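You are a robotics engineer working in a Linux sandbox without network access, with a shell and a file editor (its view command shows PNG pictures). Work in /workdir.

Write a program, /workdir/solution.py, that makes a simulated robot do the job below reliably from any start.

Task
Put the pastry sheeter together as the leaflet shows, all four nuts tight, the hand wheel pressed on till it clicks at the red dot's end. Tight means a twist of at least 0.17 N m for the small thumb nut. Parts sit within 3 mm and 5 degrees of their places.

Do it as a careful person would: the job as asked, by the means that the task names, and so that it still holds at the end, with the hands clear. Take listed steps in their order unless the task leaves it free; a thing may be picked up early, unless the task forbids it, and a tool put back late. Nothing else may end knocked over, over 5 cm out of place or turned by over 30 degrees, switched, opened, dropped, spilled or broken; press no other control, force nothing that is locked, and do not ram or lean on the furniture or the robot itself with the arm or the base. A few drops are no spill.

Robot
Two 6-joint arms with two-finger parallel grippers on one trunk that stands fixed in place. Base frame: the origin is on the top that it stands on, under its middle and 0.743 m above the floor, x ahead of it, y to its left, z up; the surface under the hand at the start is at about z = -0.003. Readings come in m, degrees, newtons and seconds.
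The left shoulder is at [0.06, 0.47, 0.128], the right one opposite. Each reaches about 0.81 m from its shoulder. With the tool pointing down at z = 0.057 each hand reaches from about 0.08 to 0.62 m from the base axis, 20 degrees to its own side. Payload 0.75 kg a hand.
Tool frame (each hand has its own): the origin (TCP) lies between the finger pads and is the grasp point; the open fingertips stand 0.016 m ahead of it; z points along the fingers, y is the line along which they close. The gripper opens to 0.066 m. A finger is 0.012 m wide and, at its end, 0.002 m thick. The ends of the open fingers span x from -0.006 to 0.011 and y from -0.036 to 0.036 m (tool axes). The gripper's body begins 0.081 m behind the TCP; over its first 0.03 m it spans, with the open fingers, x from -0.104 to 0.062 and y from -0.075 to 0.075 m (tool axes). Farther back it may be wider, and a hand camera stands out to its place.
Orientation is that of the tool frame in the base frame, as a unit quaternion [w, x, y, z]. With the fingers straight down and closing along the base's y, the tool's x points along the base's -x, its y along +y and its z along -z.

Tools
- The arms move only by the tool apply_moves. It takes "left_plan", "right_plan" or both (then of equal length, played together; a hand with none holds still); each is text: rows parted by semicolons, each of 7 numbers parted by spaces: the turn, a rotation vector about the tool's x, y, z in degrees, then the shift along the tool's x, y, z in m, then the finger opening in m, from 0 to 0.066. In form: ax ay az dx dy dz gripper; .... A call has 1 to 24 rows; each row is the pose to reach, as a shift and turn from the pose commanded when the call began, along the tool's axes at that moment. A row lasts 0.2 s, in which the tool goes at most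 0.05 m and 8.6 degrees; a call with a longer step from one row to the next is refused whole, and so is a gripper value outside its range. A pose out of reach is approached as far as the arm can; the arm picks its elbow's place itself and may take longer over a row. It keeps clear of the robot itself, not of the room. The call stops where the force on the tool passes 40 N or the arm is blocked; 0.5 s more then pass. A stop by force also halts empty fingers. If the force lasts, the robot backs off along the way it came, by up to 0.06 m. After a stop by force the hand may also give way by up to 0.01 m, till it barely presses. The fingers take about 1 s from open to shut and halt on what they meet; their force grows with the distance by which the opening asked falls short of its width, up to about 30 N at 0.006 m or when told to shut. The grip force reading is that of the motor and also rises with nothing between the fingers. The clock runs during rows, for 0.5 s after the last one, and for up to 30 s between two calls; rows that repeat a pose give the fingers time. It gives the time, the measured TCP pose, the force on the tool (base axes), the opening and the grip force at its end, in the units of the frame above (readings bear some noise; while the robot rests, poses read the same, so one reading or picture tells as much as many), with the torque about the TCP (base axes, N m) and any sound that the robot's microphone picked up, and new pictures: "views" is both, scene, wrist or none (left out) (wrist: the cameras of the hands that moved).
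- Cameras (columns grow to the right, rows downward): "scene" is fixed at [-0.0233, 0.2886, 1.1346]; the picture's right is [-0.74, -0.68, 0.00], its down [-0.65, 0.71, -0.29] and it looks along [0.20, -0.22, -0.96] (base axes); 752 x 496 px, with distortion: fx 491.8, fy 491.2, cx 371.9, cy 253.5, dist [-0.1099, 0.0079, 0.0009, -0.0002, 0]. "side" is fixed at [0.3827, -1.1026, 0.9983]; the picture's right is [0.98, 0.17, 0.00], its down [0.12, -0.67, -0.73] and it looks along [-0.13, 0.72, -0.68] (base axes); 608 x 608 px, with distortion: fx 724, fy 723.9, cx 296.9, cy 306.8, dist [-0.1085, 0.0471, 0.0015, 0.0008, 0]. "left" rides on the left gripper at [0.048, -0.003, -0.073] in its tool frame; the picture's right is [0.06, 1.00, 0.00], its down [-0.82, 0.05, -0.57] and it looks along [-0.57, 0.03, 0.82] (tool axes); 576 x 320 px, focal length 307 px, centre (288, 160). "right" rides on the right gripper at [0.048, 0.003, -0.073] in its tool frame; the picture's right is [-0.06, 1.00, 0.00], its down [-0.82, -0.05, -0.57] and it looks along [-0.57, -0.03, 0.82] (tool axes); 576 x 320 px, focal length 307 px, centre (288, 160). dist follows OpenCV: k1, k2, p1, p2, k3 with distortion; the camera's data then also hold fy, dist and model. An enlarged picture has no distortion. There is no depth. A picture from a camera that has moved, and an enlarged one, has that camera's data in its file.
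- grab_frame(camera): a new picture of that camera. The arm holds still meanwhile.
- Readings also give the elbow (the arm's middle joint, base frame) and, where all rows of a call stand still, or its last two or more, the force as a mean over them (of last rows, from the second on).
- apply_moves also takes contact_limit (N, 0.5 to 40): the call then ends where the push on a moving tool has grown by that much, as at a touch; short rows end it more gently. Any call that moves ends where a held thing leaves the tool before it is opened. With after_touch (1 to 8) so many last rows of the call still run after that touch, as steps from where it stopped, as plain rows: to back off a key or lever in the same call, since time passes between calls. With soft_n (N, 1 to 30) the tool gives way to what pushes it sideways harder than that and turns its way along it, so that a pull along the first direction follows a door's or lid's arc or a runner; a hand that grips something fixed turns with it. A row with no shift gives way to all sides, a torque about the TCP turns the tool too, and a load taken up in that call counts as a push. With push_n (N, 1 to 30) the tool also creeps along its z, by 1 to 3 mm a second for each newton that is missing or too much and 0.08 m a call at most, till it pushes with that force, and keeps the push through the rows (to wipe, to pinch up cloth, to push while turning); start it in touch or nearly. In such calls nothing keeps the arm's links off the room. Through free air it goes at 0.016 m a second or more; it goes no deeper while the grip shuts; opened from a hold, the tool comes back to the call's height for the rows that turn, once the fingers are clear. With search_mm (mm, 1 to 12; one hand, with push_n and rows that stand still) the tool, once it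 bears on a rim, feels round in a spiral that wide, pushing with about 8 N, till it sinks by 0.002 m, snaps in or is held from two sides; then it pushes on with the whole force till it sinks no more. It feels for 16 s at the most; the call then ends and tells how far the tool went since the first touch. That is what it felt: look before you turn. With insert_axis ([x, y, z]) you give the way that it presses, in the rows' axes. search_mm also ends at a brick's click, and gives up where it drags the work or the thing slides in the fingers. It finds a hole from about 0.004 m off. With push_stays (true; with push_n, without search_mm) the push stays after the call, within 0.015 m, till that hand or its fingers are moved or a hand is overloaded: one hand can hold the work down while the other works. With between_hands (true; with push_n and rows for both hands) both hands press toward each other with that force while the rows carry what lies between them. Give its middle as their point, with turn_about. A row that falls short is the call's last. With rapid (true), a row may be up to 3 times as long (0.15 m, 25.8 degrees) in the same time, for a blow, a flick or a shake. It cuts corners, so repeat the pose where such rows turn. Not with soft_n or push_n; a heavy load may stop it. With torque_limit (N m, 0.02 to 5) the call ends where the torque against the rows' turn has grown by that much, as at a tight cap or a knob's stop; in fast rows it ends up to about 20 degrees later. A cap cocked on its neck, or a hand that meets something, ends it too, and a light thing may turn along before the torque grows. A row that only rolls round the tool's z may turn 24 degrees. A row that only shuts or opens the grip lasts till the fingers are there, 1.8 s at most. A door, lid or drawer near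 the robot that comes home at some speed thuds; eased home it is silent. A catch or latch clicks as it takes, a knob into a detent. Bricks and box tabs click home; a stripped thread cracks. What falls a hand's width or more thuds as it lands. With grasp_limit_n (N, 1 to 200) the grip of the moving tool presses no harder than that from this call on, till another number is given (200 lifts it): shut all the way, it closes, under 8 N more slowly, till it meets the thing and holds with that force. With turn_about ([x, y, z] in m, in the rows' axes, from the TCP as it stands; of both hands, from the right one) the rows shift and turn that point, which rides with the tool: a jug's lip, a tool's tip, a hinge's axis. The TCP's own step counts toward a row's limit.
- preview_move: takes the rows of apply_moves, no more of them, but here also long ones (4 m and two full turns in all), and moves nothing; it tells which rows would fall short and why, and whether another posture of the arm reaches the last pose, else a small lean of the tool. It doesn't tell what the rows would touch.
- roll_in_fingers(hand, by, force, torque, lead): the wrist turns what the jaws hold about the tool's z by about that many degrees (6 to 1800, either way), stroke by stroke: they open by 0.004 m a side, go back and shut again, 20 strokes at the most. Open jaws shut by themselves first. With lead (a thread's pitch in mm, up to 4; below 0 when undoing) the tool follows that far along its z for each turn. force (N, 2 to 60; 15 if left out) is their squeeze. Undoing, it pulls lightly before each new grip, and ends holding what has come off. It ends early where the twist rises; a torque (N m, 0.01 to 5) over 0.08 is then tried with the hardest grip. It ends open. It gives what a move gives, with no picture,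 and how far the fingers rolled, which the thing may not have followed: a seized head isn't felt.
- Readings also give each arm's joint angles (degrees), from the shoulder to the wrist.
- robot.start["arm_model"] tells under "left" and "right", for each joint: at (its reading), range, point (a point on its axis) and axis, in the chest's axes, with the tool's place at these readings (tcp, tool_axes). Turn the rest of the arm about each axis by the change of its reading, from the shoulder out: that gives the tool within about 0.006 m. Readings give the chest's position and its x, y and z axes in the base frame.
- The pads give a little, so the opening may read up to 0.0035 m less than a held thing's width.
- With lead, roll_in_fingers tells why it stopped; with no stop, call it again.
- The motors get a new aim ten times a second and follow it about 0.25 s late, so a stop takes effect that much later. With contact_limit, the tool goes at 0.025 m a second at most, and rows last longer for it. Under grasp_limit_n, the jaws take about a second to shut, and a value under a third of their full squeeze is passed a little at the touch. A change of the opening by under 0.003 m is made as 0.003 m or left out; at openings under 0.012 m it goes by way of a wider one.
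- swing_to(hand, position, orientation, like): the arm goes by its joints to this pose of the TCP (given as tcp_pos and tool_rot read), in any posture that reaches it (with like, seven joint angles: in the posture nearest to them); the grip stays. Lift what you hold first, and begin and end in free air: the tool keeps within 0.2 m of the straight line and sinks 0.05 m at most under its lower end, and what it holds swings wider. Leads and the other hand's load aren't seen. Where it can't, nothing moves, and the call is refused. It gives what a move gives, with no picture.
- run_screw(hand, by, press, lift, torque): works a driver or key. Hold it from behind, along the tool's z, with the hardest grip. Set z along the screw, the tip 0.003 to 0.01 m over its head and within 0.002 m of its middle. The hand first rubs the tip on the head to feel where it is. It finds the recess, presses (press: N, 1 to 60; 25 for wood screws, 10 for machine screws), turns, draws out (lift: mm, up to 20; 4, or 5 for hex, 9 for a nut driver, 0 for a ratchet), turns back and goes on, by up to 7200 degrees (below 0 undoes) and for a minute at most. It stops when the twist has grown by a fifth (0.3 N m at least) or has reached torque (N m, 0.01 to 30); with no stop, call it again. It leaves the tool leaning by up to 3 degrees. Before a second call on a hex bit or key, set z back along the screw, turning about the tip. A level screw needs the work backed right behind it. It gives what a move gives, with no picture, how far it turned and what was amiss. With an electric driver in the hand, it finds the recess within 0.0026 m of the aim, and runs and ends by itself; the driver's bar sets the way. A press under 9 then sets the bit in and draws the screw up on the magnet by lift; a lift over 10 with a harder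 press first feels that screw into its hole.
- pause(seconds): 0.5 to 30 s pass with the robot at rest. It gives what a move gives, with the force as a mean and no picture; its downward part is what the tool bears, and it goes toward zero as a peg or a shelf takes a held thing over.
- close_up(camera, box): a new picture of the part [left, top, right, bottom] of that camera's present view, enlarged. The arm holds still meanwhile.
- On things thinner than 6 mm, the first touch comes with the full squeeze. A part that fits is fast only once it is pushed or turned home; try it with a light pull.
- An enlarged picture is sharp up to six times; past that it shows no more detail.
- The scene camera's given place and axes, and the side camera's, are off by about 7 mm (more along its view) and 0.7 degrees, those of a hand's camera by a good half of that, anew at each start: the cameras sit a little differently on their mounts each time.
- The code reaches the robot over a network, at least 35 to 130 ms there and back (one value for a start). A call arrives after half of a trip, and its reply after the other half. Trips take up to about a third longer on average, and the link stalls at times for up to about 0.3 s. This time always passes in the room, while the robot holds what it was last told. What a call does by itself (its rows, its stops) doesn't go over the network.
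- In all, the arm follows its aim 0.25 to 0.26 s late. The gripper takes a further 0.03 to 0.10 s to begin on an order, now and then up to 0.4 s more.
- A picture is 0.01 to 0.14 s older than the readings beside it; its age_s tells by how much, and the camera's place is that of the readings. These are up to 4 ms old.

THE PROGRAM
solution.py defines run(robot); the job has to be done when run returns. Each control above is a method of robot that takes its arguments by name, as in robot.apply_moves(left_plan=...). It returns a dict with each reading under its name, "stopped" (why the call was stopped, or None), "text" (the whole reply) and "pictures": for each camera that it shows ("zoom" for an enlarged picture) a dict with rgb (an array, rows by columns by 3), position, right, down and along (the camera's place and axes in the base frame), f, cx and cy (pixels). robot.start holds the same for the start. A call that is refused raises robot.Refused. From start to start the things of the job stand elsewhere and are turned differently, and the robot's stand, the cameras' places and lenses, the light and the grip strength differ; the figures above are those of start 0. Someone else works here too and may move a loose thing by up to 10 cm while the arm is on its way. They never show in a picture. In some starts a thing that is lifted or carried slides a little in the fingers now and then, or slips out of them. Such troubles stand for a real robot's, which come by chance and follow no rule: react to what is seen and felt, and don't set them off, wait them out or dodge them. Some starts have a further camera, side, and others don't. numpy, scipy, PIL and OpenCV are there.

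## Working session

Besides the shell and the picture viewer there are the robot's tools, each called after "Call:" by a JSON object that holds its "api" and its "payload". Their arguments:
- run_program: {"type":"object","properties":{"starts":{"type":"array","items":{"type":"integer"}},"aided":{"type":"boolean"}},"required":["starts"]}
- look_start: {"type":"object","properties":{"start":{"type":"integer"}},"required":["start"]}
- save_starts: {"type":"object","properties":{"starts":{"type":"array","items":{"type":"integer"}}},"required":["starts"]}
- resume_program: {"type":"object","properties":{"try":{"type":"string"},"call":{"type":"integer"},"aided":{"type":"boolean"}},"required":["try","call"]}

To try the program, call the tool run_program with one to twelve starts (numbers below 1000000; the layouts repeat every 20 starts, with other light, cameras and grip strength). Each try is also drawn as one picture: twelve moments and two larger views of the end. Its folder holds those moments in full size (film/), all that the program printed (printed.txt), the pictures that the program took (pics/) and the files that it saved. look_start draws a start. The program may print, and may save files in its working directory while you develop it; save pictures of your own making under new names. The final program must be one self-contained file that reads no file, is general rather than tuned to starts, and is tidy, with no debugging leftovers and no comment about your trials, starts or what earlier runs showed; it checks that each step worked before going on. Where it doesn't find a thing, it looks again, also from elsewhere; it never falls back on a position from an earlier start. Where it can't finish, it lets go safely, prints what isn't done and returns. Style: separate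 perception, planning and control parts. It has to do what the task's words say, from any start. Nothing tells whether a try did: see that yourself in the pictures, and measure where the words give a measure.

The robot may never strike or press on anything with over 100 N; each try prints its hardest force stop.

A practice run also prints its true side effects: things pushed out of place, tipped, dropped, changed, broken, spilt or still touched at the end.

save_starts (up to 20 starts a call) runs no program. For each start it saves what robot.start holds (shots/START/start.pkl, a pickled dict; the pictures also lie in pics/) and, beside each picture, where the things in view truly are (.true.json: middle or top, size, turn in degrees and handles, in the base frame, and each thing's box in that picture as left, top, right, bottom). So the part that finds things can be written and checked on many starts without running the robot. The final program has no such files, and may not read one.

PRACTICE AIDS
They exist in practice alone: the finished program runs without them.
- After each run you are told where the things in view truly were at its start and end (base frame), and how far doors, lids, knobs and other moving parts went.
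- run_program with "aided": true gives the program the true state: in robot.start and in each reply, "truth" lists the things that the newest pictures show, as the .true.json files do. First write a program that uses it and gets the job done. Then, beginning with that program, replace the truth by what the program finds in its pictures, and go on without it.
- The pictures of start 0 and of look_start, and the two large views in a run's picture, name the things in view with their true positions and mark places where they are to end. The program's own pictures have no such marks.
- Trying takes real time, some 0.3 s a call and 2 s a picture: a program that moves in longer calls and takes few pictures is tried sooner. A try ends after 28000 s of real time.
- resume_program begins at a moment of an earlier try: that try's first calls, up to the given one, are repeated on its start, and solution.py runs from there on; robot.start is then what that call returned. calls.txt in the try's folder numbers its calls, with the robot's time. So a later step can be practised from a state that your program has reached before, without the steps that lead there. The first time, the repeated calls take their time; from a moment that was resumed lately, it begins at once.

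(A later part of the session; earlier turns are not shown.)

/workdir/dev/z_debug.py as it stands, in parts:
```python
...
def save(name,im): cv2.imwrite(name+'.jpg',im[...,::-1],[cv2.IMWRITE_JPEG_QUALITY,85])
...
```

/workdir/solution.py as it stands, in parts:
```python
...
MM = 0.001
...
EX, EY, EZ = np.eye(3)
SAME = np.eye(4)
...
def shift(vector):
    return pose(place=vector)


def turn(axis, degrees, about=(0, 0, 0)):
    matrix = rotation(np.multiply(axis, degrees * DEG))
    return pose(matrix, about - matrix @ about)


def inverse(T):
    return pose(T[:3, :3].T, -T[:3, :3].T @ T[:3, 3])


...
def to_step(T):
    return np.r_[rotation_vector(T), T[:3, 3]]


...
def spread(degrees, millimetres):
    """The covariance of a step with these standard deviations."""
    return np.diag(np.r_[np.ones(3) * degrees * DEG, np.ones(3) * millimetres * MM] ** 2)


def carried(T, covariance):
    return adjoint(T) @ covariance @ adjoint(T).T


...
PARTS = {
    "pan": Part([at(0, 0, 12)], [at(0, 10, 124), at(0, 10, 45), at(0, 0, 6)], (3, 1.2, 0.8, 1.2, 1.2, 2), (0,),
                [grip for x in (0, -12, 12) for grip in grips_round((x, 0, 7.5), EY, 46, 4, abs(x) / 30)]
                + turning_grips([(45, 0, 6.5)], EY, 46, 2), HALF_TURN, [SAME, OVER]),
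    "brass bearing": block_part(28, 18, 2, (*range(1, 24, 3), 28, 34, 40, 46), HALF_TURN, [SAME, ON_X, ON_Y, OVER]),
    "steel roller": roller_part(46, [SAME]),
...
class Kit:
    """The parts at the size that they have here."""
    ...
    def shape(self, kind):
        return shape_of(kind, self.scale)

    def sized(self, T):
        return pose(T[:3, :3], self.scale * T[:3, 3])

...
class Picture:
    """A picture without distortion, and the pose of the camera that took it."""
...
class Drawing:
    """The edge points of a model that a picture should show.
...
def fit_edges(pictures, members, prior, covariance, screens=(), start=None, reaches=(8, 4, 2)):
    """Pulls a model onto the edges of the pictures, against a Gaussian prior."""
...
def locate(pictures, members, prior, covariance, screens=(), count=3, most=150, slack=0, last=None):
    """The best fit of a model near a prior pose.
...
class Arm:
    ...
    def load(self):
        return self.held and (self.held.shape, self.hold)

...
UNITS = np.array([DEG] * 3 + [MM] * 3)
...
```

```bash
cd /workdir && grep -n "def sight_frame" -A22 src/f_eyes.py; sed -n 305,355p src/f_eyes.py; grep -n "^def lookout" -A48 src/g_plan.py; sed -n 112,163p src/c_parts.py
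```

```text
308:    def sight_frame(self, arm, pictures, prior, millimetres):
309-        """Where the frame is by this arm's reckoning."""
310-        screens = self.screens(pictures[0], arm, self.world.frame)
311-        if arm.held:
312-            screens.append((arm.held.shape, arm.tool @ arm.hold, 0.5 * MM))
313-        doubt = carried(inverse(prior) @ arm.tool, spread(0.22 * millimetres, millimetres))
314-        return locate(pictures, self.world.assembly(), prior, doubt, screens, count=2, most=40)
315-
316-
317-@dataclass(eq=False)
318-class Belief:
319-    where: np.ndarray
320-    doubt: np.ndarray
321-    score: float = 0.0
322-    rest: np.ndarray = None     # the step that the last view put down to the camera's place
323-    count: int = 0              # of the edge points in that view
324-
325-
326-def seat_beliefs(place, farthest):
327-    """A part is taken to be in its place unless a picture speaks clearly for its having stuck on the way."""
328-    return [Belief(place, spread(0.7, 0.6))] + [Belief(shift(far * EZ) @ place, spread(3, 1.5), -0.12)
329-                                                for far in np.arange(4 * MM, farthest + 6 * MM, 5 * MM)]
330-
            raise Setback(f"the {thing.kind} is not seen in the other hand")
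        return fit.where

    def sight_frame(self, arm, pictures, prior, millimetres):
        """Where the frame is by this arm's reckoning."""
        screens = self.screens(pictures[0], arm, self.world.frame)
        if arm.held:
            screens.append((arm.held.shape, arm.tool @ arm.hold, 0.5 * MM))
        doubt = carried(inverse(prior) @ arm.tool, spread(0.22 * millimetres, millimetres))
        return locate(pictures, self.world.assembly(), prior, doubt, screens, count=2, most=40)


@dataclass(eq=False)
class Belief:
    where: np.ndarray
    doubt: np.ndarray
    score: float = 0.0
    rest: np.ndarray = None     # the step that the last view put down to the camera's place
    count: int = 0              # of the edge points in that view


def seat_beliefs(place, farthest):
    """A part is taken to be in its place unless a picture speaks clearly for its having stuck on the way."""
    return [Belief(place, spread(0.7, 0.6))] + [Belief(shift(far * EZ) @ place, spread(3, 1.5), -0.12)
                                                for far in np.arange(4 * MM, farthest + 6 * MM, 5 * MM)]


@dataclass(eq=False)
class View:
    """A picture of a part, and what may hide it."""
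    picture: Picture
    shape: Shape
    screens: list

    @staticmethod
    def bias(picture, where):
        return depth_doubt(picture, where, 0.01) + spread(0.4, 0.2)

    def refine(self, belief, slack=0, origin=SAME, unsure=0):
        """A belief in the light of this picture. The belief may count from an origin, whose
        error adds the covariance unsure to that of the part."""
        prior = origin @ belief.where
        doubt = belief.doubt + unsure + self.bias(self.picture, prior)
        fit = locate([self.picture], [(self.shape, SAME)], prior, doubt, self.screens, slack=slack)
        stiffness = np.linalg.inv(doubt)
        pull, gain = stiffness @ to_step(inverse(prior) @ fit.where), belief.doubt @ stiffness
        return Belief(belief.where @ from_step(belief.doubt @ pull),
                      belief.doubt - gain @ (doubt - fit.covariance) @ gain.T,
                      belief.score + fit.score - 0.002 * fit.strain ** 2, np.dot(unsure, pull), fit.count)


498:def lookout(room, arm, picture, shape, scenes, play, known):
499-    """The tool pose from which an arm's camera best measures a part.
500-
501-    A scene is a pose of the part and the other arm's bodies then. Known is the
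502-    covariance of the part's pose without this camera."""
503-    target = np.mean([moved(T, shape.middle) for T, _ in scenes], 0)
504-
505-    def vagueness(view, where, bodies):
506-        screens = [(other, T, 0.0) for other, T, _ in room.bodies + bodies]
507-        drawing = Drawing(view, [(shape, SAME)], where, screens + fingers_in(view, arm))
508-        seen = np.linalg.inv(drawing.firmness(where) + np.linalg.inv(spread(30, 30))) + View.bias(view, where)
509-        left = known - known @ np.linalg.solve(known + seen, known)
510-        return np.linalg.norm(np.sqrt(np.diag(left)) / play) + 15 / (len(drawing.points) + 1)
511-
512-    def cost(tool):
513-        view = picture.taken_from(tool @ arm.mount)
514-        return 0.02 * posture_cost(arm.hand, tool) + np.mean([vagueness(view, *scene) for scene in scenes])
515-
516-    crowd = [body for _, bodies in scenes for body in bodies]
517-    options = [T for T in viewpoints(copy.copy(room).add(crowd), arm.hand, arm.mount, target,
518-                                     (0.19, 0.25, 0.32, 0.42), (15, 28, 42, 58))]
519-    ranked = sorted(options[::len(options) // 90 + 1], key=cost)
520-    return next((T for T in ranked if links_are_clear(arm.hand, T, crowd)), None)
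521-
522-
523-def spread_out(postures, count):
524-    """The first of these postures and some more that differ as much as can be."""
525-    chosen = postures[:1]
526-    while 0 < len(chosen) < count:
527-        chosen.append(max(postures, key=lambda joints: np.linalg.norm(
528-            (np.array(chosen) - joints) * (3, 2, 2, 1, 1, 0.5), axis=1).min()))
529-    return chosen
530-
531-
    "frame": frame_solids,
    "pan": pan_solids,
    "brass bearing": lambda: block_solids(18, True, False, "brass"),
    "steel roller": lambda: roller_solids(118, "steel"),
    "long end": lambda: ([cylinder((101, 0, 0), (118, 0, 0), 5, "steel", taper=1.2)], []),
    "short end": lambda: ([cylinder((96.5, 0, 0), (98, 0, 0), 5, "steel", taper=1.2)], []),
    "blue block": lambda: block_solids(39, True, True, "blue"),
    "white roller": lambda: roller_solids(98, "white"),
    "black bearing": lambda: block_solids(24.4, False, True, "black"),
    "board": board_solids,
    "guard": guard_solids,
    "bar": bar_solids,
    "nut": nut_solids,
    "wheel": wheel_solids,
    "roller rest": roller_rest_solids,
    "guard holder": guard_holder_solids,
    "wheel stand": wheel_stand_solids,
    "leaflet": leaflet_solids,
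}


@functools.lru_cache(maxsize=None)
def shape_of(kind, scale):
    return Shape(*SOLIDS[kind](), scale)


def finger_solids(opening, spare=0):
    """The two fingers at an opening in mm, the pointed halves first."""
    sections = [((-2.7, 7.3), (0, 1.6), 16), ((-20.5 - spare, 17.2 + spare), (5, 24.4), -34),
                ((-28, 26), (7, 29), -55), ((-28, 33), (7, 30), -73)]
    return [polyhedron([(x, s * (y + opening / 2), z) for xs, ys, z in piece for x in xs for y in ys],
                       "black", 0.01, pitch)
            for piece, pitch in ((sections[:2], 2), (sections[1:], 5)) for s in SIDES]


@functools.lru_cache(maxsize=None)
def hand_shape(opening):
    body = [((-22, 22), (-76, 76), (-92, -73)), ((22, 62), (-11, 11), (-110, -74)),
            ((-118, -40), (-22, 22), (-140, -92)), ((-40, 22), (-40, 40), (-110, -81)),
            ((-40, 36), (-42, 42), (-230, -110))]
    return Shape(finger_solids(opening, 2.8) + [box(*spans, "black", 0.01, 8) for spans in body])


@functools.lru_cache(maxsize=None)
def finger_shape(opening):
    return Shape(finger_solids(opening))


def hand_at(opening):
    return hand_shape(round(opening / MM))
```

```bash
cd /workdir && cat > dev/pan.py <<'E'
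import sys,glob,os,json
sys.path.insert(0,'.')
from solution import *
from PIL import Image
d=glob.glob(f'runs/{int(sys.argv[1]):03d}_start{sys.argv[2]}')[0]
x,y,z,yaw,s=map(float,sys.argv[3:8]); a,b=map(int,sys.argv[8:10])
kit=Kit(s); F=kit.shape('frame'); P=kit.shape('pan')
W=shift((x,y,z))@turn(EZ,yaw)@shift(-F.middle)
seat=kit.sized(PARTS['pan'].seats[0])
ps=sorted(glob.glob(d+'/pics/*.png'),key=lambda p:int(os.path.basename(p).split('_')[0]))
for p in ps:
    n=int(os.path.basename(p).split('_')[0])
    if not a<=n<=b: continue
    j=json.load(open(p[:-3]+'json')); j['rgb']=np.array(Image.open(p).convert('RGB')); pic=Picture(j)
    if len(Drawing(pic,[(P,SAME)],W@seat,[(F,W,0)]).points)<60: continue
    doubt=carried(inverse(W)@pic.camera,spread(3,7))
    f=locate([pic],[(F,SAME),(P,seat)],W,doubt,[],count=3,most=100)
    g=locate([pic],[(P,SAME)],f.where@seat,spread((0.05,0.05,1),(2,2,0.1)),[(F,f.where,0)])
    f2=fit_edges([pic],[(F,SAME)],W,doubt,[(P,g.where,1*MM)],f.where,(3,2))
    g=locate([pic],[(P,SAME)],f2.where@seat,spread((0.05,0.05,1),(2,2,0.1)),[(F,f2.where,0)])
    e=to_step(inverse(f2.where@seat)@g.where)/UNITS
    if f2.score>0.3 and g.score>0.3: print(os.path.basename(p),'frame %.2f pan %.2f n%d'%(f2.score,g.score,g.count),e[2:5].round(1),np.sqrt(np.diag(g.covariance+f2.covariance))[3:5].__truediv__(MM).round(1))
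E
timeout 550 python3 dev/pan.py 66 125 0.2946 0.0315 0.06 -100.5 0.938 231 420
```

```text
234_left.png frame 0.43 pan 0.46 n227 [-0.1 -0.9  1.9] [0.2 0.1]
246_zoom.png frame 0.56 pan 0.30 n210 [-0.  -2.3 -0.8] [0.4 0.2]
264_right.png frame 0.40 pan 0.39 n150 [ 0.1 -3.3 -1.8] [0.2 0.3]
266_left.png frame 0.50 pan 0.56 n90 [-0.4 -3.2 -1.2] [0.3 0.5]
267_zoom.png frame 0.49 pan 0.56 n86 [-0.6 -3.4 -1.1] [0.4 0.5]
268_right.png frame 0.40 pan 0.40 n149 [-0.9 -3.3 -0.6] [0.2 0.3]
271_right.png frame 0.38 pan 0.39 n148 [-1.2 -3.4 -0.8] [0.2 0.3]
274_right.png frame 0.39 pan 0.40 n151 [ 0.2 -3.5 -1.8] [0.2 0.3]
277_right.png frame 0.42 pan 0.40 n148 [ 0.1 -3.4 -1.8] [0.2 0.3]
280_right.png frame 0.44 pan 0.40 n149 [ 0.  -3.3 -1.8] [0.2 0.3]
284_right.png frame 0.41 pan 0.40 n139 [ 0.1 -3.4 -1.9] [0.2 0.3]
287_right.png frame 0.41 pan 0.39 n126 [ 0.  -3.1 -1.8] [0.2 0.4]
290_right.png frame 0.45 pan 0.41 n110 [ 0.1 -3.5 -1.8] [0.2 0.3]
293_right.png frame 0.43 pan 0.38 n101 [ 0.4 -0.  -1.7] [2.  0.3]
294_zoom.png frame 0.65 pan 0.56 n23 [ 0.1 -3.2 -0.3] [0.5 0.8]
297_zoom.png frame 0.57 pan 0.57 n77 [ 0.2 -4.4 -1.6] [0.5 0.4]
300_zoom.png frame 0.57 pan 0.54 n84 [ 0.2 -4.4 -1.6] [0.5 0.4]
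304_zoom.png frame 0.65 pan 0.51 n84 [ 0.2 -4.4 -1.7] [0.4 0.4]
320_left.png frame 0.33 pan 0.52 n123 [-0.3 -2.8 -0.4] [0.3 0.4]
323_right.png frame 0.41 pan 0.40 n217 [ 0.5 -2.7 -2.1] [0.3 0.5]
324_zoom.png frame 0.46 pan 0.49 n248 [-0.1 -2.9 -0.9] [0.2 0.4]
325_left.png frame 0.33 pan 0.54 n119 [0.1 0.3 1.4] [0.3 0.4]
328_left.png frame 0.36 pan 0.49 n124 [-0.3 -2.2 -0.4] [0.3 0.4]
331_left.png frame 0.37 pan 0.45 n141 [-0.5  4.1 -0.3] [0.2 0.4]
334_left.png frame 0.37 pan 0.42 n142 [-1.1 -2.3 -0.9] [0.3 0.4]
340_left.png frame 0.65 pan 0.49 n122 [-0.  -3.7 -1.4] [0.3 0.3]
343_left.png frame 0.67 pan 0.55 n126 [ 0.  -3.3 -1.2] [0.3 0.3]
350_zoom.png frame 0.33 pan 0.42 n117 [-1.  -2.1 -0.7] [0.6 1.2]
353_zoom.png frame 0.35 pan 0.41 n123 [-1.  -2.2 -0.7] [0.5 1.1]
358_zoom.png frame 0.35 pan 0.37 n130 [-0.6 -2.2 -0.6] [0.5 0.9]
379_right.png frame 0.49 pan 0.39 n201 [ 0.4 -2.6 -0.5] [0.3 0.5]
380_zoom.png frame 0.49 pan 0.40 n205 [ 0.6 -2.6 -0.7] [0.3 0.4]
388_zoom.png frame 0.32 pan 0.46 n244 [-0.2 -2.2  0.8] [0.2 0.4]
391_zoom.png frame 0.32 pan 0.45 n239 [-0.4 -2.3  0.6] [0.2 0.4]
394_zoom.png frame 0.31 pan 0.30 n233 [ 0.1 -0.4 -0.1] [0.3 0.4]
397_zoom.png frame 0.31 pan 0.30 n239 [-0.1 -0.3 -1.3] [0.3 0.4]
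400_zoom.png frame 0.33 pan 0.39 n243 [-0.6 -2.1  0.7] [0.2 0.4]
405_zoom.png frame 0.46 pan 0.39 n238 [-0.1 -2.2 -1.9] [0.2 0.4]
```

```bash
cd /workdir && python3 - <<'E'
from PIL import Image,ImageDraw
d='runs/066_start125/pics/'
names=['214_left','234_left','240_left','238_zoom','241_zoom','246_zoom','340_left','324_zoom']
M=Image.new('RGB',(2*864,4*480))
for i,n in enumerate(names):
    z=Image.open(d+n+'.png').convert('RGB'); print(z.size); z=z.resize((864,480),Image.LANCZOS); M.paste(z,(i%2*864,i//2*480)); ImageDraw.Draw(M).text((i%2*864+2,i//2*480+2),n,fill=(255,255,0))
M.save('dev/pan125b.png')
E
cat src/h_arm.py
```

```text
(576, 320)
(576, 320)
(576, 320)
(576, 320)
(576, 320)
(576, 320)
(576, 320)
(576, 320)
# =============================================================================
# Control
# =============================================================================

LEASH = 0.07    # the robot drops a command that lies much farther than this from its tool


class Setback(Exception):
    """A step did not work; it may be worth another go."""


class Knock(Setback):
    """An arm has met something on its way."""


class Askew(Setback):
    """A part does not sit in the fingers as it was thought to."""


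class Lag:
    """Learns by how much each joint must be over-commanded against weight and friction."""

    def __init__(self):
        self.factors = np.array([(0, 0, 0.24, 0), (0, -0.14, 0.1, 0.08), (0, -0.16, 0.25, 0.08),
                                 (0, -0.8, 0.2, 0), (0, -0.5, 0.15, 0), (0, 0, 0.42, 0)])
        self.covariance = np.tile(np.diag([0.15, 0.02, 0.06, 0.012]) ** 2, (6, 1, 1))

    @staticmethod
    def terms(torques, senses):
        return np.c_[np.ones(6), torques, senses, senses * np.abs(torques)]

    def expected(self, torques, senses):
        return (self.terms(torques, senses) * self.factors).sum(1)

    def forget(self, degrees):
        self.covariance[:, 0, 0] += degrees ** 2

    def learn(self, torques, senses, lags):
        misses = np.clip(lags - self.expected(torques, senses), -1, 1) * (senses != 0)
        for joint in np.flatnonzero(misses):
            terms = self.terms(torques, senses)[joint]
            gain = self.covariance[joint] @ terms
            variance = terms @ gain + 0.15 ** 2
            self.factors[joint] += gain * misses[joint] / variance
            self.covariance[joint] -= np.outer(gain, gain) / variance


class Arm:
    """One arm: where its tool truly is, and moves that get it where it is wanted."""

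    def __init__(self, robot, hand):
        self.robot, self.hand, self.other = robot, hand, None
        self.offsets, self.flex = np.zeros(6), np.zeros(6)
        self.lag, self.true_lag = Lag(), Lag()      # they are one while the robot's command is known exactly
        self.held = self.grip = self.hold = None    # the thing in the fingers; hold is its pose in the tool
        self.clicks = 0
        self.read(robot.start)
        self.aim, self.opening = self.told, WIDEST
        self.mount = inverse(self.told) @ Picture(robot.start["pictures"][hand]).told

    def read(self, reply):
        w, x, y, z = reply[f"{self.hand}_tool_rot"]
        self.told = pose(Rotation.from_quat([x, y, z, w]).as_matrix(), reply[f"{self.hand}_tcp_pos"])
        self.readings = joints_for(self.hand, self.told)
        self.torques = gravity_torques(self.hand, self.readings)
        self.width = reply[f"{self.hand}_gripper_width"]
        self.force = np.array(reply[f"{self.hand}_ft_force"])
        self.clicks += len(re.findall(r"heard:.*(click|snap)", reply["text"]))
        return reply

    @property
    def joints(self):
        return self.readings + self.offsets + self.flex * self.torques

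    @property
    def tool(self):
        return forward(self.hand, self.joints)

    @property
    def load(self):
        return self.held and (self.held.shape, self.hold)

    def bodies(self, tool=None, berth=0.02):
        """The arm as an obstacle for the other one."""
        tool = self.tool if tool is None else tool
        return [(hand_at(self.width), tool, berth), (arm_shape(self.hand, joints_for(self.hand, tool)), SAME, berth)]

    def swing(self, aim):
        x, y, z, w = Rotation.from_matrix(aim[:3, :3]).as_quat().tolist()
        like = np.insert(joints_for(self.hand, aim), 2, 0).tolist()
        try:
            reply = self.robot.swing_to(hand=self.hand, position=aim[:3, 3].tolist(), orientation=[w, x, y, z], like=like)
        except self.robot.Refused:
            return
        self.aim, self.lag = aim, self.true_lag
        if self.read(reply)["stopped"]:
            self.lose_aim()

    def send(self, aims, **options):
        """Commands these poses as rows; gives why the arm stopped early, if it did."""
        rows, last = [], self.aim
        for aim in aims:
            count = int(max(np.divide(gap(last, aim), (0.048, 8.3)))) + 1
            rows += [between(last, aim, (index + 1) / count) for index in range(count)]
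            last = aim
        for first in range(0, len(rows), 24):
            batch = rows[first:first + 24]
            steps = [to_step(inverse(self.aim) @ aim) / (DEG, DEG, DEG, 1, 1, 1) for aim in batch]
            plan = "; ".join(" ".join(f"{value:.6f}" for value in (*step, self.opening)) for step in steps)
            reply = self.read(self.robot.apply_moves(**{f"{self.hand}_plan": plan}, **options))
            stopped = reply["stopped"] or ("out of reach" if "out of reach" in reply["text"] else None)
            self.aim = batch[-1]
            if gap(self.aim, self.told)[0] > 0.8 * LEASH and np.linalg.norm(self.force) < 8:
                stopped = stopped or "the command was dropped"
            if stopped:
                self.lose_aim()
            self.check_load()
            if stopped:
                return stopped
        return None

    def check_load(self):
        if self.held and self.width < max(self.grip.width - 6 * MM, 0.3 * MM):
            kind, self.held = self.held.kind, None
            raise Setback(f"the {kind} has slipped out of the fingers")

    def lose_aim(self):
        """At a stop, the robot puts the measured poses of both arms in place of their commands."""
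        self.aim = forward(self.hand, self.readings + self.lag.expected(self.torques, np.zeros(6)))
        for arm in (self, self.other):
            arm.lag = copy.deepcopy(arm.lag)
            arm.lag.forget(0.5)

    def follow(self, path, touching=False, **options):
        """Goes through true joint angles, one set a row."""
        start, aims = self.joints, []
        for before, joints in zip([start] + path, path):
            senses = np.sign(joints - before) * (np.abs(joints - before) * len(path) > 0.06)
            torques = gravity_torques(self.hand, joints)
            aimed = joints - self.offsets - self.flex * torques + self.lag.expected(torques, senses)
            aims.append(forward(self.hand, np.clip(aimed, LOWEST + 0.5, HIGHEST - 0.5)))
        stopped = self.send(aims + aims[-1:], **options)
        self.lag.forget(min(0.015 + 0.002 * np.abs(path[-1] - start).max(), 0.08))
        if "force" in (stopped or "") and not touching:
            raise Knock("the hand has met something")
        if not (stopped or touching) and np.linalg.norm(wrist_of(self.hand, aims[-1])) < 0.602:
            self.lag.learn(torques, senses, aimed - self.readings)
        return stopped

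    def move(self, *tools, pace=0.015, **options):
        """Takes the tool along straight lines through these poses."""
        path, last = [], self.tool
        for tool in tools:
            count = int(max(np.divide(gap(last, tool), (pace, 7)))) + 1
            path += [between(last, tool, (index + 1) / count) for index in range(count)]
            last = tool
        return self.follow([joints_for(self.hand, T) for T in path], **options)

    def settle(self, tool, tolerance=1.0 * MM, tries=4):
        """Moves till the readings say that the tool is there."""
        for _ in range(tries):
            far, degrees = gap(self.tool, tool)
            if far < tolerance and degrees < 1:
                return
            self.move(tool)

    def press(self, direction, force, farthest):
        """Presses on in a direction ever harder, till there is a click, this force or this much way; then eases off.

        What lies beyond the leash is given in one push."""
        start, excess = self.tool, yielding(self.hand, self.joints, force)
        lasting = min(1, LEASH / gap(start, forward(self.hand, self.joints + excess))[0])
        rise = 2.5 / np.linalg.norm(force)
        for share in [*np.arange(rise, lasting, rise), 1]:
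            gone = (self.tool - start)[:3, 3] @ direction
            if self.clicks or gone > farthest or np.linalg.norm(self.force) > 34:
                break
            if self.follow([joints_for(self.hand, shift((gone + MM) * direction) @ start) + share * excess], True):
                break
        self.send([self.aim])
        self.follow([self.joints], True)

    def travel(self, room, goal):
        """Goes to a pose round everything that stands in the way."""
        if self.lag is not self.true_lag:
            self.swing(self.aim)
        for effort in ((30, 12 * MM), (120, 6 * MM), (200, 1 * MM)):
            postures = route(room, self.hand, self.tool, goal, max(self.width, self.opening), self.load, *effort)
            if postures is not None:
                break
        else:
            raise Setback("there is no free way for the arm")
        path = [self.joints]
        for joints in postures:
            path += joint_steps(self.hand, path[-1], joints, 0.025 if self.held else 0.035)
            path.insert(-1, 0.3 * path[-2] + 0.7 * joints)
        if self.follow(path[1:]):
            raise Knock("the arm was stopped on its way")

    def set_fingers(self, opening):
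        self.opening = opening
        self.send([self.aim] * 2)
        self.lag.forget(0.08)

    def let_go(self, by):
        self.set_fingers(wider(self.width, by + 2 * MM))
        self.held = None
```

View /workdir/dev/pan125b.png

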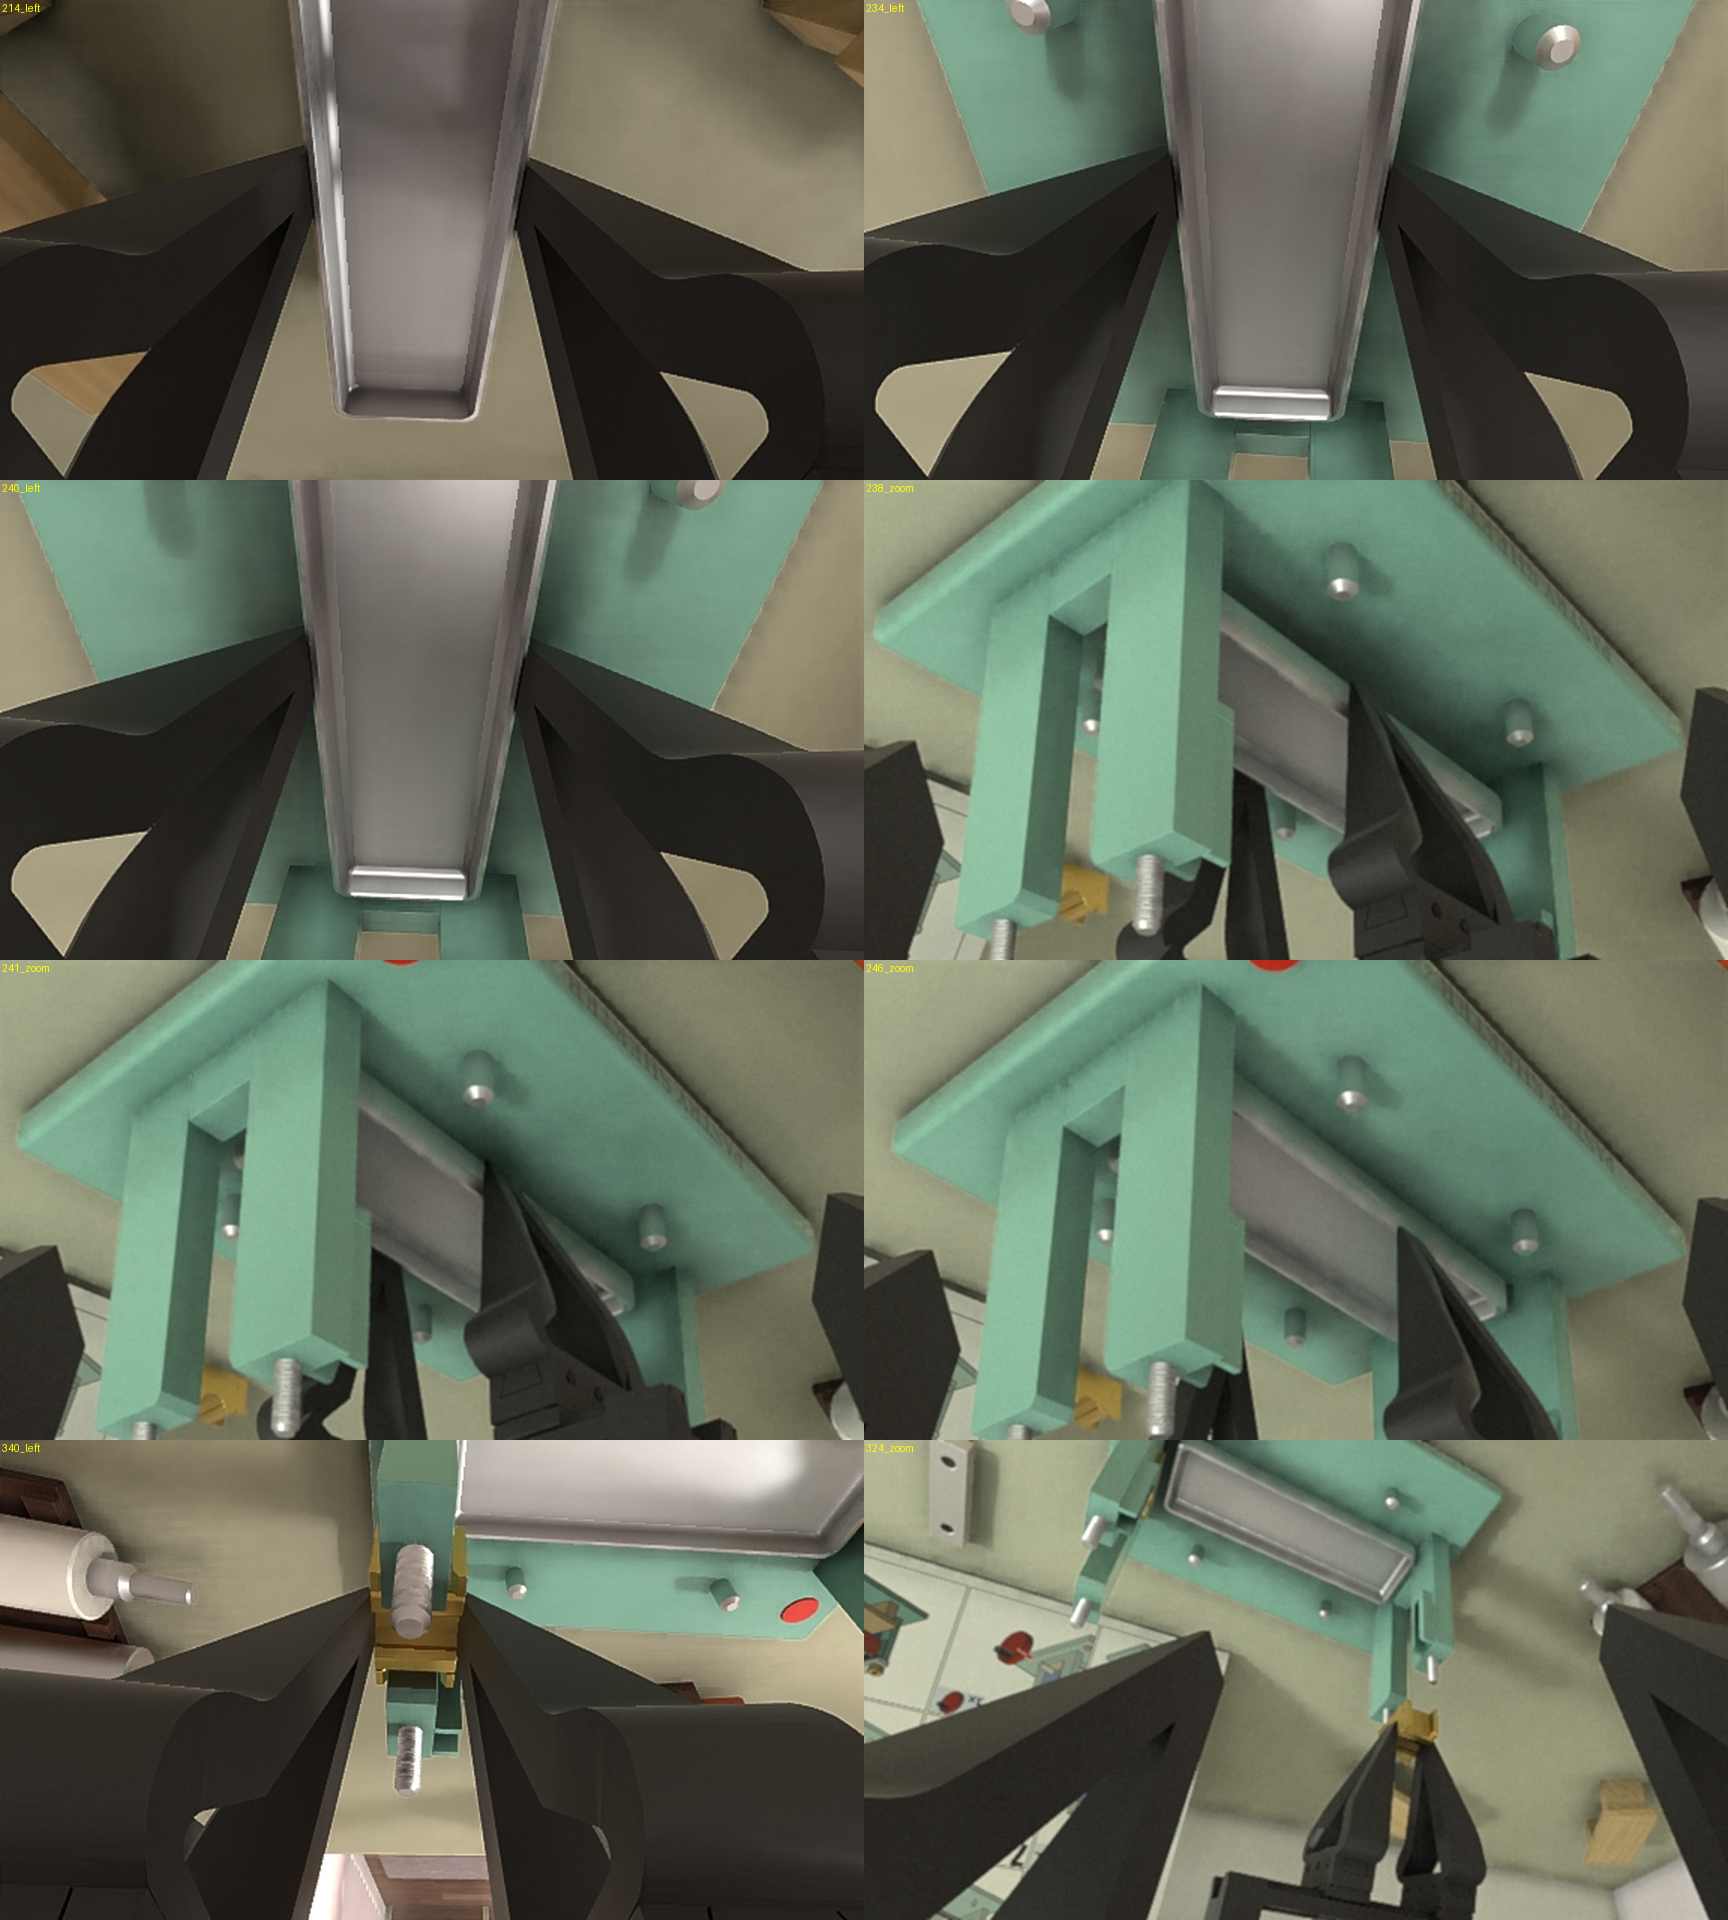

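```bash
cd /workdir && sed -n 1,200p dev/z_debug.py | cut -c1-220; echo ------; cat dev/x_go.py | cut -c1-220; echo ------; grep -n "^def viewpoints" -A28 src/g_plan.py; grep -n "^def posture_cost" -A16 src/g_plan.py; df -h /workdir | tail -1
```

```text
# ---------------------------------------------------------------- debug harness
import pickle, time, os, traceback, base64, zlib
np.set_printoptions(precision=2, suppress=True, linewidth=200)
class D: keys=set(); f=None; calls=0; n=0; t=0; truth=None; pics=True; depth=0; raw=True
def show(T):
    s=to_step(T); return np.r_[s[:3]/DEG, s[3:]/MM]
def log(*a):
    if D.f is None: D.f=open('log.txt','w')
    print(f'[{D.calls} {D.t:.0f}s]',*a,file=D.f,flush=True)
class Spy:
    def __init__(s,robot): s.r=robot; s.start=robot.start; s.Refused=robot.Refused; D.truth=robot.start.get('truth')
    def __getattr__(s,n):
        def call(**k):
            try: r=getattr(s.r,n)(**k)
            except s.r.Refused as e: log('REFUSED',n,e); raise
            D.calls+=1; D.t=r.get('time_s',D.t)
            if r.get('truth'): D.truth=r['truth']
            extra=[l for l in r['text'].split('\n') if l.strip() and not l.startswith(('time_s','left_','right_','chest','truth','stops so far')) and 'joints allow' not in l]
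            if n not in ('grab_frame','close_up') and (extra or r['stopped']): log('   >',n,' | '.join(extra)[:400],*([np.round(r[h+'_joint angles']) for h in HANDS] if re.search('leant|reach|blocked',r['text']) else [])
            if D.depth: log('    F',np.round(r[D.depth.hand+'_ft_force']),round(np.linalg.norm(D.depth.aim[:3,3]-r[D.depth.hand+'_tcp_pos'])/MM),np.round(r[D.depth.hand+'_tcp_pos'],4)/MM)
            return r
        return call
def overlay(pic, groups, screens=(), up=2):
    im = cv2.resize(pic.rgb, None, fx=up, fy=up, interpolation=cv2.INTER_CUBIC)
    for members, where in groups:
        p,t,rim = visible_edges(pic, members, where, screens)
        px,n = drawn(pic, where, p, t)
        for a,b,r in zip(px,n,rim):
            d=b[::-1]*(1,-1)*0.8
            cv2.line(im, tuple(((a*up-0.5-d)*16).astype(int)), tuple(((a*up-0.5+d)*16).astype(int)), (255,0,255) if r else (0,255,255), 1, cv2.LINE_AA, 4)
    return im
def save(name,im): cv2.imwrite(name+'.jpg',im[...,::-1],[cv2.IMWRITE_JPEG_QUALITY,85])
_shape_of,_hand_shape,_fingertips=shape_of,hand_shape,fingertips
def _tag(fn,name):
    def g(*a):
        s=fn(*a); s.tag=(name,tuple(x if isinstance(x,(str,int)) else float(x) for x in a)); return s
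    return g
shape_of,hand_shape,fingertips=_tag(_shape_of,'shape_of'),_tag(_hand_shape,'hand_shape'),_tag(_fingertips,'fingertips')
def pic_data(p):
    key=zlib.crc32(p.rgb); new=key not in D.keys; D.keys.add(key)
    c=p.camera; return dict(key=key,png=new and cv2.imencode('.jpg',p.rgb,[cv2.IMWRITE_JPEG_QUALITY,96,cv2.IMWRITE_JPEG_SAMPLING_FACTOR,cv2.IMWRITE_JPEG_SAMPLING_FACTOR_444])[1].tobytes(),f=p.f,cx=p.centre[0],cy=p.centre
finger_shape=_tag(finger_shape,'finger_shape')
_locate=locate
def locate(pictures,members,prior,covariance,screens=(),*a,**k):
    fit=_locate(pictures,members,prior,covariance,screens,*a,**k); D.n+=1; D.score=fit.score
    tag=lambda s:getattr(s,'tag',None)
    log(f'   fit#{D.n} {tag(members[0][0])[1][0]} s={fit.score:.2f}/{fit.closure:.2f} n={fit.count} st={fit.strain:.1f}',show(inverse(prior)@fit.where))
    with open('fits.pkl','ab') as f:
        pickle.dump(dict(n=D.n,pics=[pic_data(p) for p in pictures],members=[(tag(s),T) for s,T in members],prior=prior,cov=covariance,screens=[(tag(s),T,g) for s,T,g in screens if tag(s)],where=fit.where,score=fit.score
    return fit
def trace(cls,name,fmt):
    fn=getattr(cls,name)
    def g(*a,**k):
        r=fn(*a,**k); log(fmt(r,*a,**k)); return r
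    setattr(cls,name,g)
trace(Job,'inspect',lambda r,s,things:f' IDENT {things[0].kind} {(things[0].middle[:2]*1000).round()} '+(f'face {face_of(r[0])}{"P"*r[0].propped} {(r[0].middle[:2]*1000).round()} {vs_truth(s.world,r[0],inverse(s.world.fr
_is_gone=Eyes.is_gone
def is_gone(s,search,t):
    r=_is_gone(s,search,t); r and log(' GONE',t.kind); return r
Eyes.is_gone=is_gone
def _setback(s,m):
    Exception.__init__(s,m); log('SETBACK',m); D.setbacks=getattr(D,'setbacks',0)+1
    if D.setbacks>9: raise RuntimeError('too many setbacks')
Setback.__init__=_setback
def lean(T): return angle_between(T[:3,2],-EZ)
TN={'pan':'flour pan','blue block':'blue gap block','steel roller':'steel drive roller','white roller':'white upper roller','bar':'clamp bar','board':'feed board','guard':'finger guard','nut':'small thumb nut','wheel':'h
def vs_truth(world,thing,where):
    """truth minus belief: x y z (mm, frame axes) and yaw"""
    th=D.truth or []; f=[t for t in th if 'frame' in t['name']]; c=[t for t in th if t['name']==TN.get(thing.kind,thing.kind)]
    if not f or not c: return ''
    f=f[0]; W=shift([*f['centre'][:2],f['foot_top_z'][0]+FEET*world.kit.scale])@turn(EZ,f['yaw'])
    m=moved(W@where,thing.shape.middle); t=min(c,key=lambda t:np.linalg.norm(t['centre']-m))
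    return 'T'+str(np.r_[W[:3,:3].T@(t['centre']-m)/MM,(t['yaw']-heading((W@where)[:3,0])+45)%90-45].round(1))
trace(Handler,'bring',lambda r,s,goal,*a,**k:f'  z={goal[2,3]/MM:.0f} err {r.round(1)} F {s.arm.force.round(0).astype(int)} slip {show(s.arm.hold@s.arm.grip.tool)[[1,3,5]].round(1)} {vs_truth(s.world,s.arm.held,goal@from
trace(Handler,'post_watch',lambda r,s,*a:f' WATCH from {(s.watch.wide.camera[:3,3]/MM).round(0)}')
for n in ('pick_up','take_over'): trace(Handler,n,lambda r,s,c:f' PICKED {c.thing.kind} w={s.arm.width/MM:.1f}/{c.grip.width/MM:.1f} off {show(s.arm.hold@c.grip.tool).round(1)}')
for n in ('drop_in','slide_on','screw_down'): trace(Handler,n,lambda r,s,c:f' SEATED {c.thing.kind} {show(inverse(c.where@c.twin)@c.thing.where).round(1)} s={D.score:.2f} ok={int(r is None or r)} {vs_truth(s.world,c.thin
trace(Job,'look_in_frame',lambda r,s,t,seat:f' RELOOK {t.kind} {show(inverse(seat)@t.where).round(1)}')
_press=Arm.press
def press(s,*a):
    D.depth=s if BLOB else 0
    try: _press(s,*a)
    finally: D.depth=0
Arm.press=press
trace(Arm,'press',lambda r,s,d,n,f:f' PRESSED {s.hand} {-s.force@d:.0f}N clicks {s.clicks} F {s.force.round(0)}')
trace(Handler,'nut_height',lambda r,s,*a:f'  nut at {r:.1f} F {s.arm.force.round(0)}')
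trace(Handler,'twist',lambda r,s,n,span,tq:f'   twist {span} {tq} {r}')
_next_step=next_step
def next_step(world,*a,**k):
    t=time.process_time(); c=_next_step(world,*a,**k)
    log('PLAN',c and f'{c.action}: {c.thing.kind} {c.hand} lean {lean((world.frame.where@c.where@c.twin if c.action=="seat" else c.where)@c.grip.tool):.0f} drop {c.drop/MM:.0f} span {c.span:.0f} at {c.where[:3,3]}','%.1f
def world_state(w):
    th=lambda t:t and (t.kind,t.shape.tag,t.where,t.doubt,t.proof,t.fast,t.propped)
    return dict(walls=(w.outward,w.extent),level=w.level,scale=w.kit.scale,frame=th(w.frame),leaflet=th(w.leaflet),**{n:[th(t) for t in getattr(w,n)] for n in ('loose','stands','seated')})
def world_from(s,w):
    th=lambda t:t and Thing(t[0],shape_of(*t[1][1]),*t[2:])
    w.outward,w.extent=s.get('walls') or (np.array([s['leaflet'][2][:3,0],EY,-EY]),np.array([s['leaflet'][2][:3,0]@s['leaflet'][2][:3,3]+.195,.56,.6])); w.level=s['level']; w.kit=Kit(s['scale']); w.frame=th(s['frame']); 
    for n in ('loose','stands','seated'): setattr(w,n,[th(t) for t in s[n]])
    return w
ARM_KEYS='offsets flex mount aim opening'.split()
def checkpoint(job,label):
    st=dict(world=world_state(job.world),corr=job.eyes.corrections,arms={h:({k:getattr(a,k) for k in ARM_KEYS},a.lag.__dict__) for h,a in job.arms.items()})
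    job.robot.apply_moves(left_plan=f'0 0 0 0 0 0 {job.arms["left"].opening}',views='both') if False else job.robot.pause(seconds=0.5)
    with open('states.pkl','ab') as f: pickle.dump((D.calls,label,st),f)
    log('CHECKPOINT',D.calls,label,'MB',__import__('resource').getrusage(0).ru_maxrss//1024)
def restore(robot,blob):
    calls,label,st=pickle.loads(zlib.decompress(base64.b64decode(blob)))
    fake=dict(rgb=np.zeros((8,8,3)),f=1,cx=0,cy=0,right=EX,down=EY,along=EZ,position=EX)
    robot.start=dict(robot.start,pictures={k:fake for k in ('left','right',*st['corr'])})
    job=Job(robot); world_from(st['world'],job.world); job.eyes.corrections=st['corr']; D.calls=calls
    for h,(a,l) in st['arms'].items(): job.arms[h].__dict__.update(a); job.arms[h].lag.__dict__.update(l); job.arms[h].true_lag=copy.deepcopy(job.arms[h].lag); job.arms[h].true_lag.factors[:,0]=0; job.arms[h].true_lag.fo
    return job
def true_frame(th):
    f=[t for t in th if 'frame' in t['name']][0]
    nom={'sheeter frame':499,'flour pan':207,'steel drive roller':288.3,'white upper roller':268.3,'feed board':226.1,'finger guard':195.2}
    k=sum(sum(t['size']) for t in th if t['name'] in nom)/sum(nom[t['name']] for t in th if t['name'] in nom)*1000
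    return shift([*f['centre'][:2],f['foot_top_z'][0]])@turn(EZ,f['yaw']),k
_follow,_learn=Arm.follow,Lag.learn
def follow(s,path,touching=False,**o):
    a=s.joints; D.lag=None; r=_follow(s,path,touching,**o)
    if D.lag:
        with open('moves.pkl','ab') as f: pickle.dump((D.calls,s.hand,a,path[-1],s.joints,len(path),s.force,*D.lag),f)
    return r
def learn(s,t,se,l): D.lag=(t,se,l,s.expected(t,se)); _learn(s,t,se,l)
Arm.follow,Lag.learn=follow,learn
------
_run,_ready,_fit,_Job=run,Job.get_ready,Job.fit,Job
def ready(job):
    if not BLOB: _ready(job); checkpoint(job,'survey')
def fit(job,kind,seat):
    D.setbacks=0
    t=_fit(job,kind,seat); checkpoint(job,f'{len(job.world.seated)} {kind}'); return t
Job.get_ready,Job.fit=ready,fit
def run(robot):
    global Job
    robot=Spy(robot)
    try:
        job=restore(robot,BLOB) if BLOB else _Job(robot)
        Job=lambda r:job
        _run(robot); log('END',job.shortcomings()); final_truth(job)
    except Exception: log('CRASH',traceback.format_exc())
def final_truth(job):
    w=job.world; out={}
    for name in job.eyes.corrections:
        p=job.eyes.whole(name); px=p.pixels(moved(w.frame.where,w.frame.shape.points))
        save('end_'+name,job.eyes.enlarged(name,p,px.min(0)-22,px.max(0)+22).rgb)
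    pickle.dump((world_state(w),D.truth),open('end.pkl','wb'))
------
490:def viewpoints(room, hand, mount, target, distances, elevations=(40, 52, 64, 76)):
491-    """The reachable, free tool poses that look at a point, the easiest first."""
492-    poses = [viewpoint(mount, target, azimuth, elevation, distance, upright) for distance in distances
493-             for azimuth in range(0, 360, 20) for elevation in elevations for upright in SIDES]
494-    ranked = sorted(((posture_cost(hand, T), T) for T in poses), key=lambda entry: entry[0])
495-    return (T for cost, T in ranked if cost < 3 and room.clearance(T, WIDEST) >= 0.9 * Room.AMPLE)
496-
497-
498-def lookout(room, arm, picture, shape, scenes, play, known):
499-    """The tool pose from which an arm's camera best measures a part.
500-
501-    A scene is a pose of the part and the other arm's bodies then. Known is the
502-    covariance of the part's pose without this camera."""
503-    target = np.mean([moved(T, shape.middle) for T, _ in scenes], 0)
504-
505-    def vagueness(view, where, bodies):
506-        screens = [(other, T, 0.0) for other, T, _ in room.bodies + bodies]
507-        drawing = Drawing(view, [(shape, SAME)], where, screens + fingers_in(view, arm))
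508-        seen = np.linalg.inv(drawing.firmness(where) + np.linalg.inv(spread(30, 30))) + View.bias(view, where)
509-        left = known - known @ np.linalg.solve(known + seen, known)
510-        return np.linalg.norm(np.sqrt(np.diag(left)) / play) + 15 / (len(drawing.points) + 1)
511-
512-    def cost(tool):
513-        view = picture.taken_from(tool @ arm.mount)
514-        return 0.02 * posture_cost(arm.hand, tool) + np.mean([vagueness(view, *scene) for scene in scenes])
515-
516-    crowd = [body for _, bodies in scenes for body in bodies]
517-    options = [T for T in viewpoints(copy.copy(room).add(crowd), arm.hand, arm.mount, target,
518-                                     (0.19, 0.25, 0.32, 0.42), (15, 28, 42, 58))]
67:def posture_cost(hand, tool):
68-    """Low for a tool that points down, well within the arm's reach and ranges."""
69-    far, lean = np.linalg.norm(wrist_of(hand, tool), axis=-1), slant_of(tool[..., :3, 2])
70-    joints = joints_for(hand, tool)
71-    spare = np.minimum(np.minimum(joints - LOWEST, HIGHEST - joints).min(-1), joints[..., 4] - 8)
72-    cost = (lean / 35) ** 2 + (np.maximum(0, far - 0.56) / 0.022) ** 2 + (np.maximum(0, 20 - spare) / 13) ** 2
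73-    return np.where((far > 0.14) & (far < 0.597) & (lean <= 70) & (spare >= 7) & arm_has_room(joints), cost, NEVER)[()]
74-
75-
76-def blindness_cost(tool):
77-    """A hand's camera that looks in from the side sees little of what lies below the fingers."""
78-    return (np.maximum(0, slant_of(tool[..., :3, :3] @ GAZE) - 45) / 18) ** 2
79-
80-
81-def nearness_cost(clearance):
82-    """Under a millimetre of room is a last resort."""
83-    free = np.asarray(clearance) / MM
/dev/vda        252G   21G   61G  26% /
```

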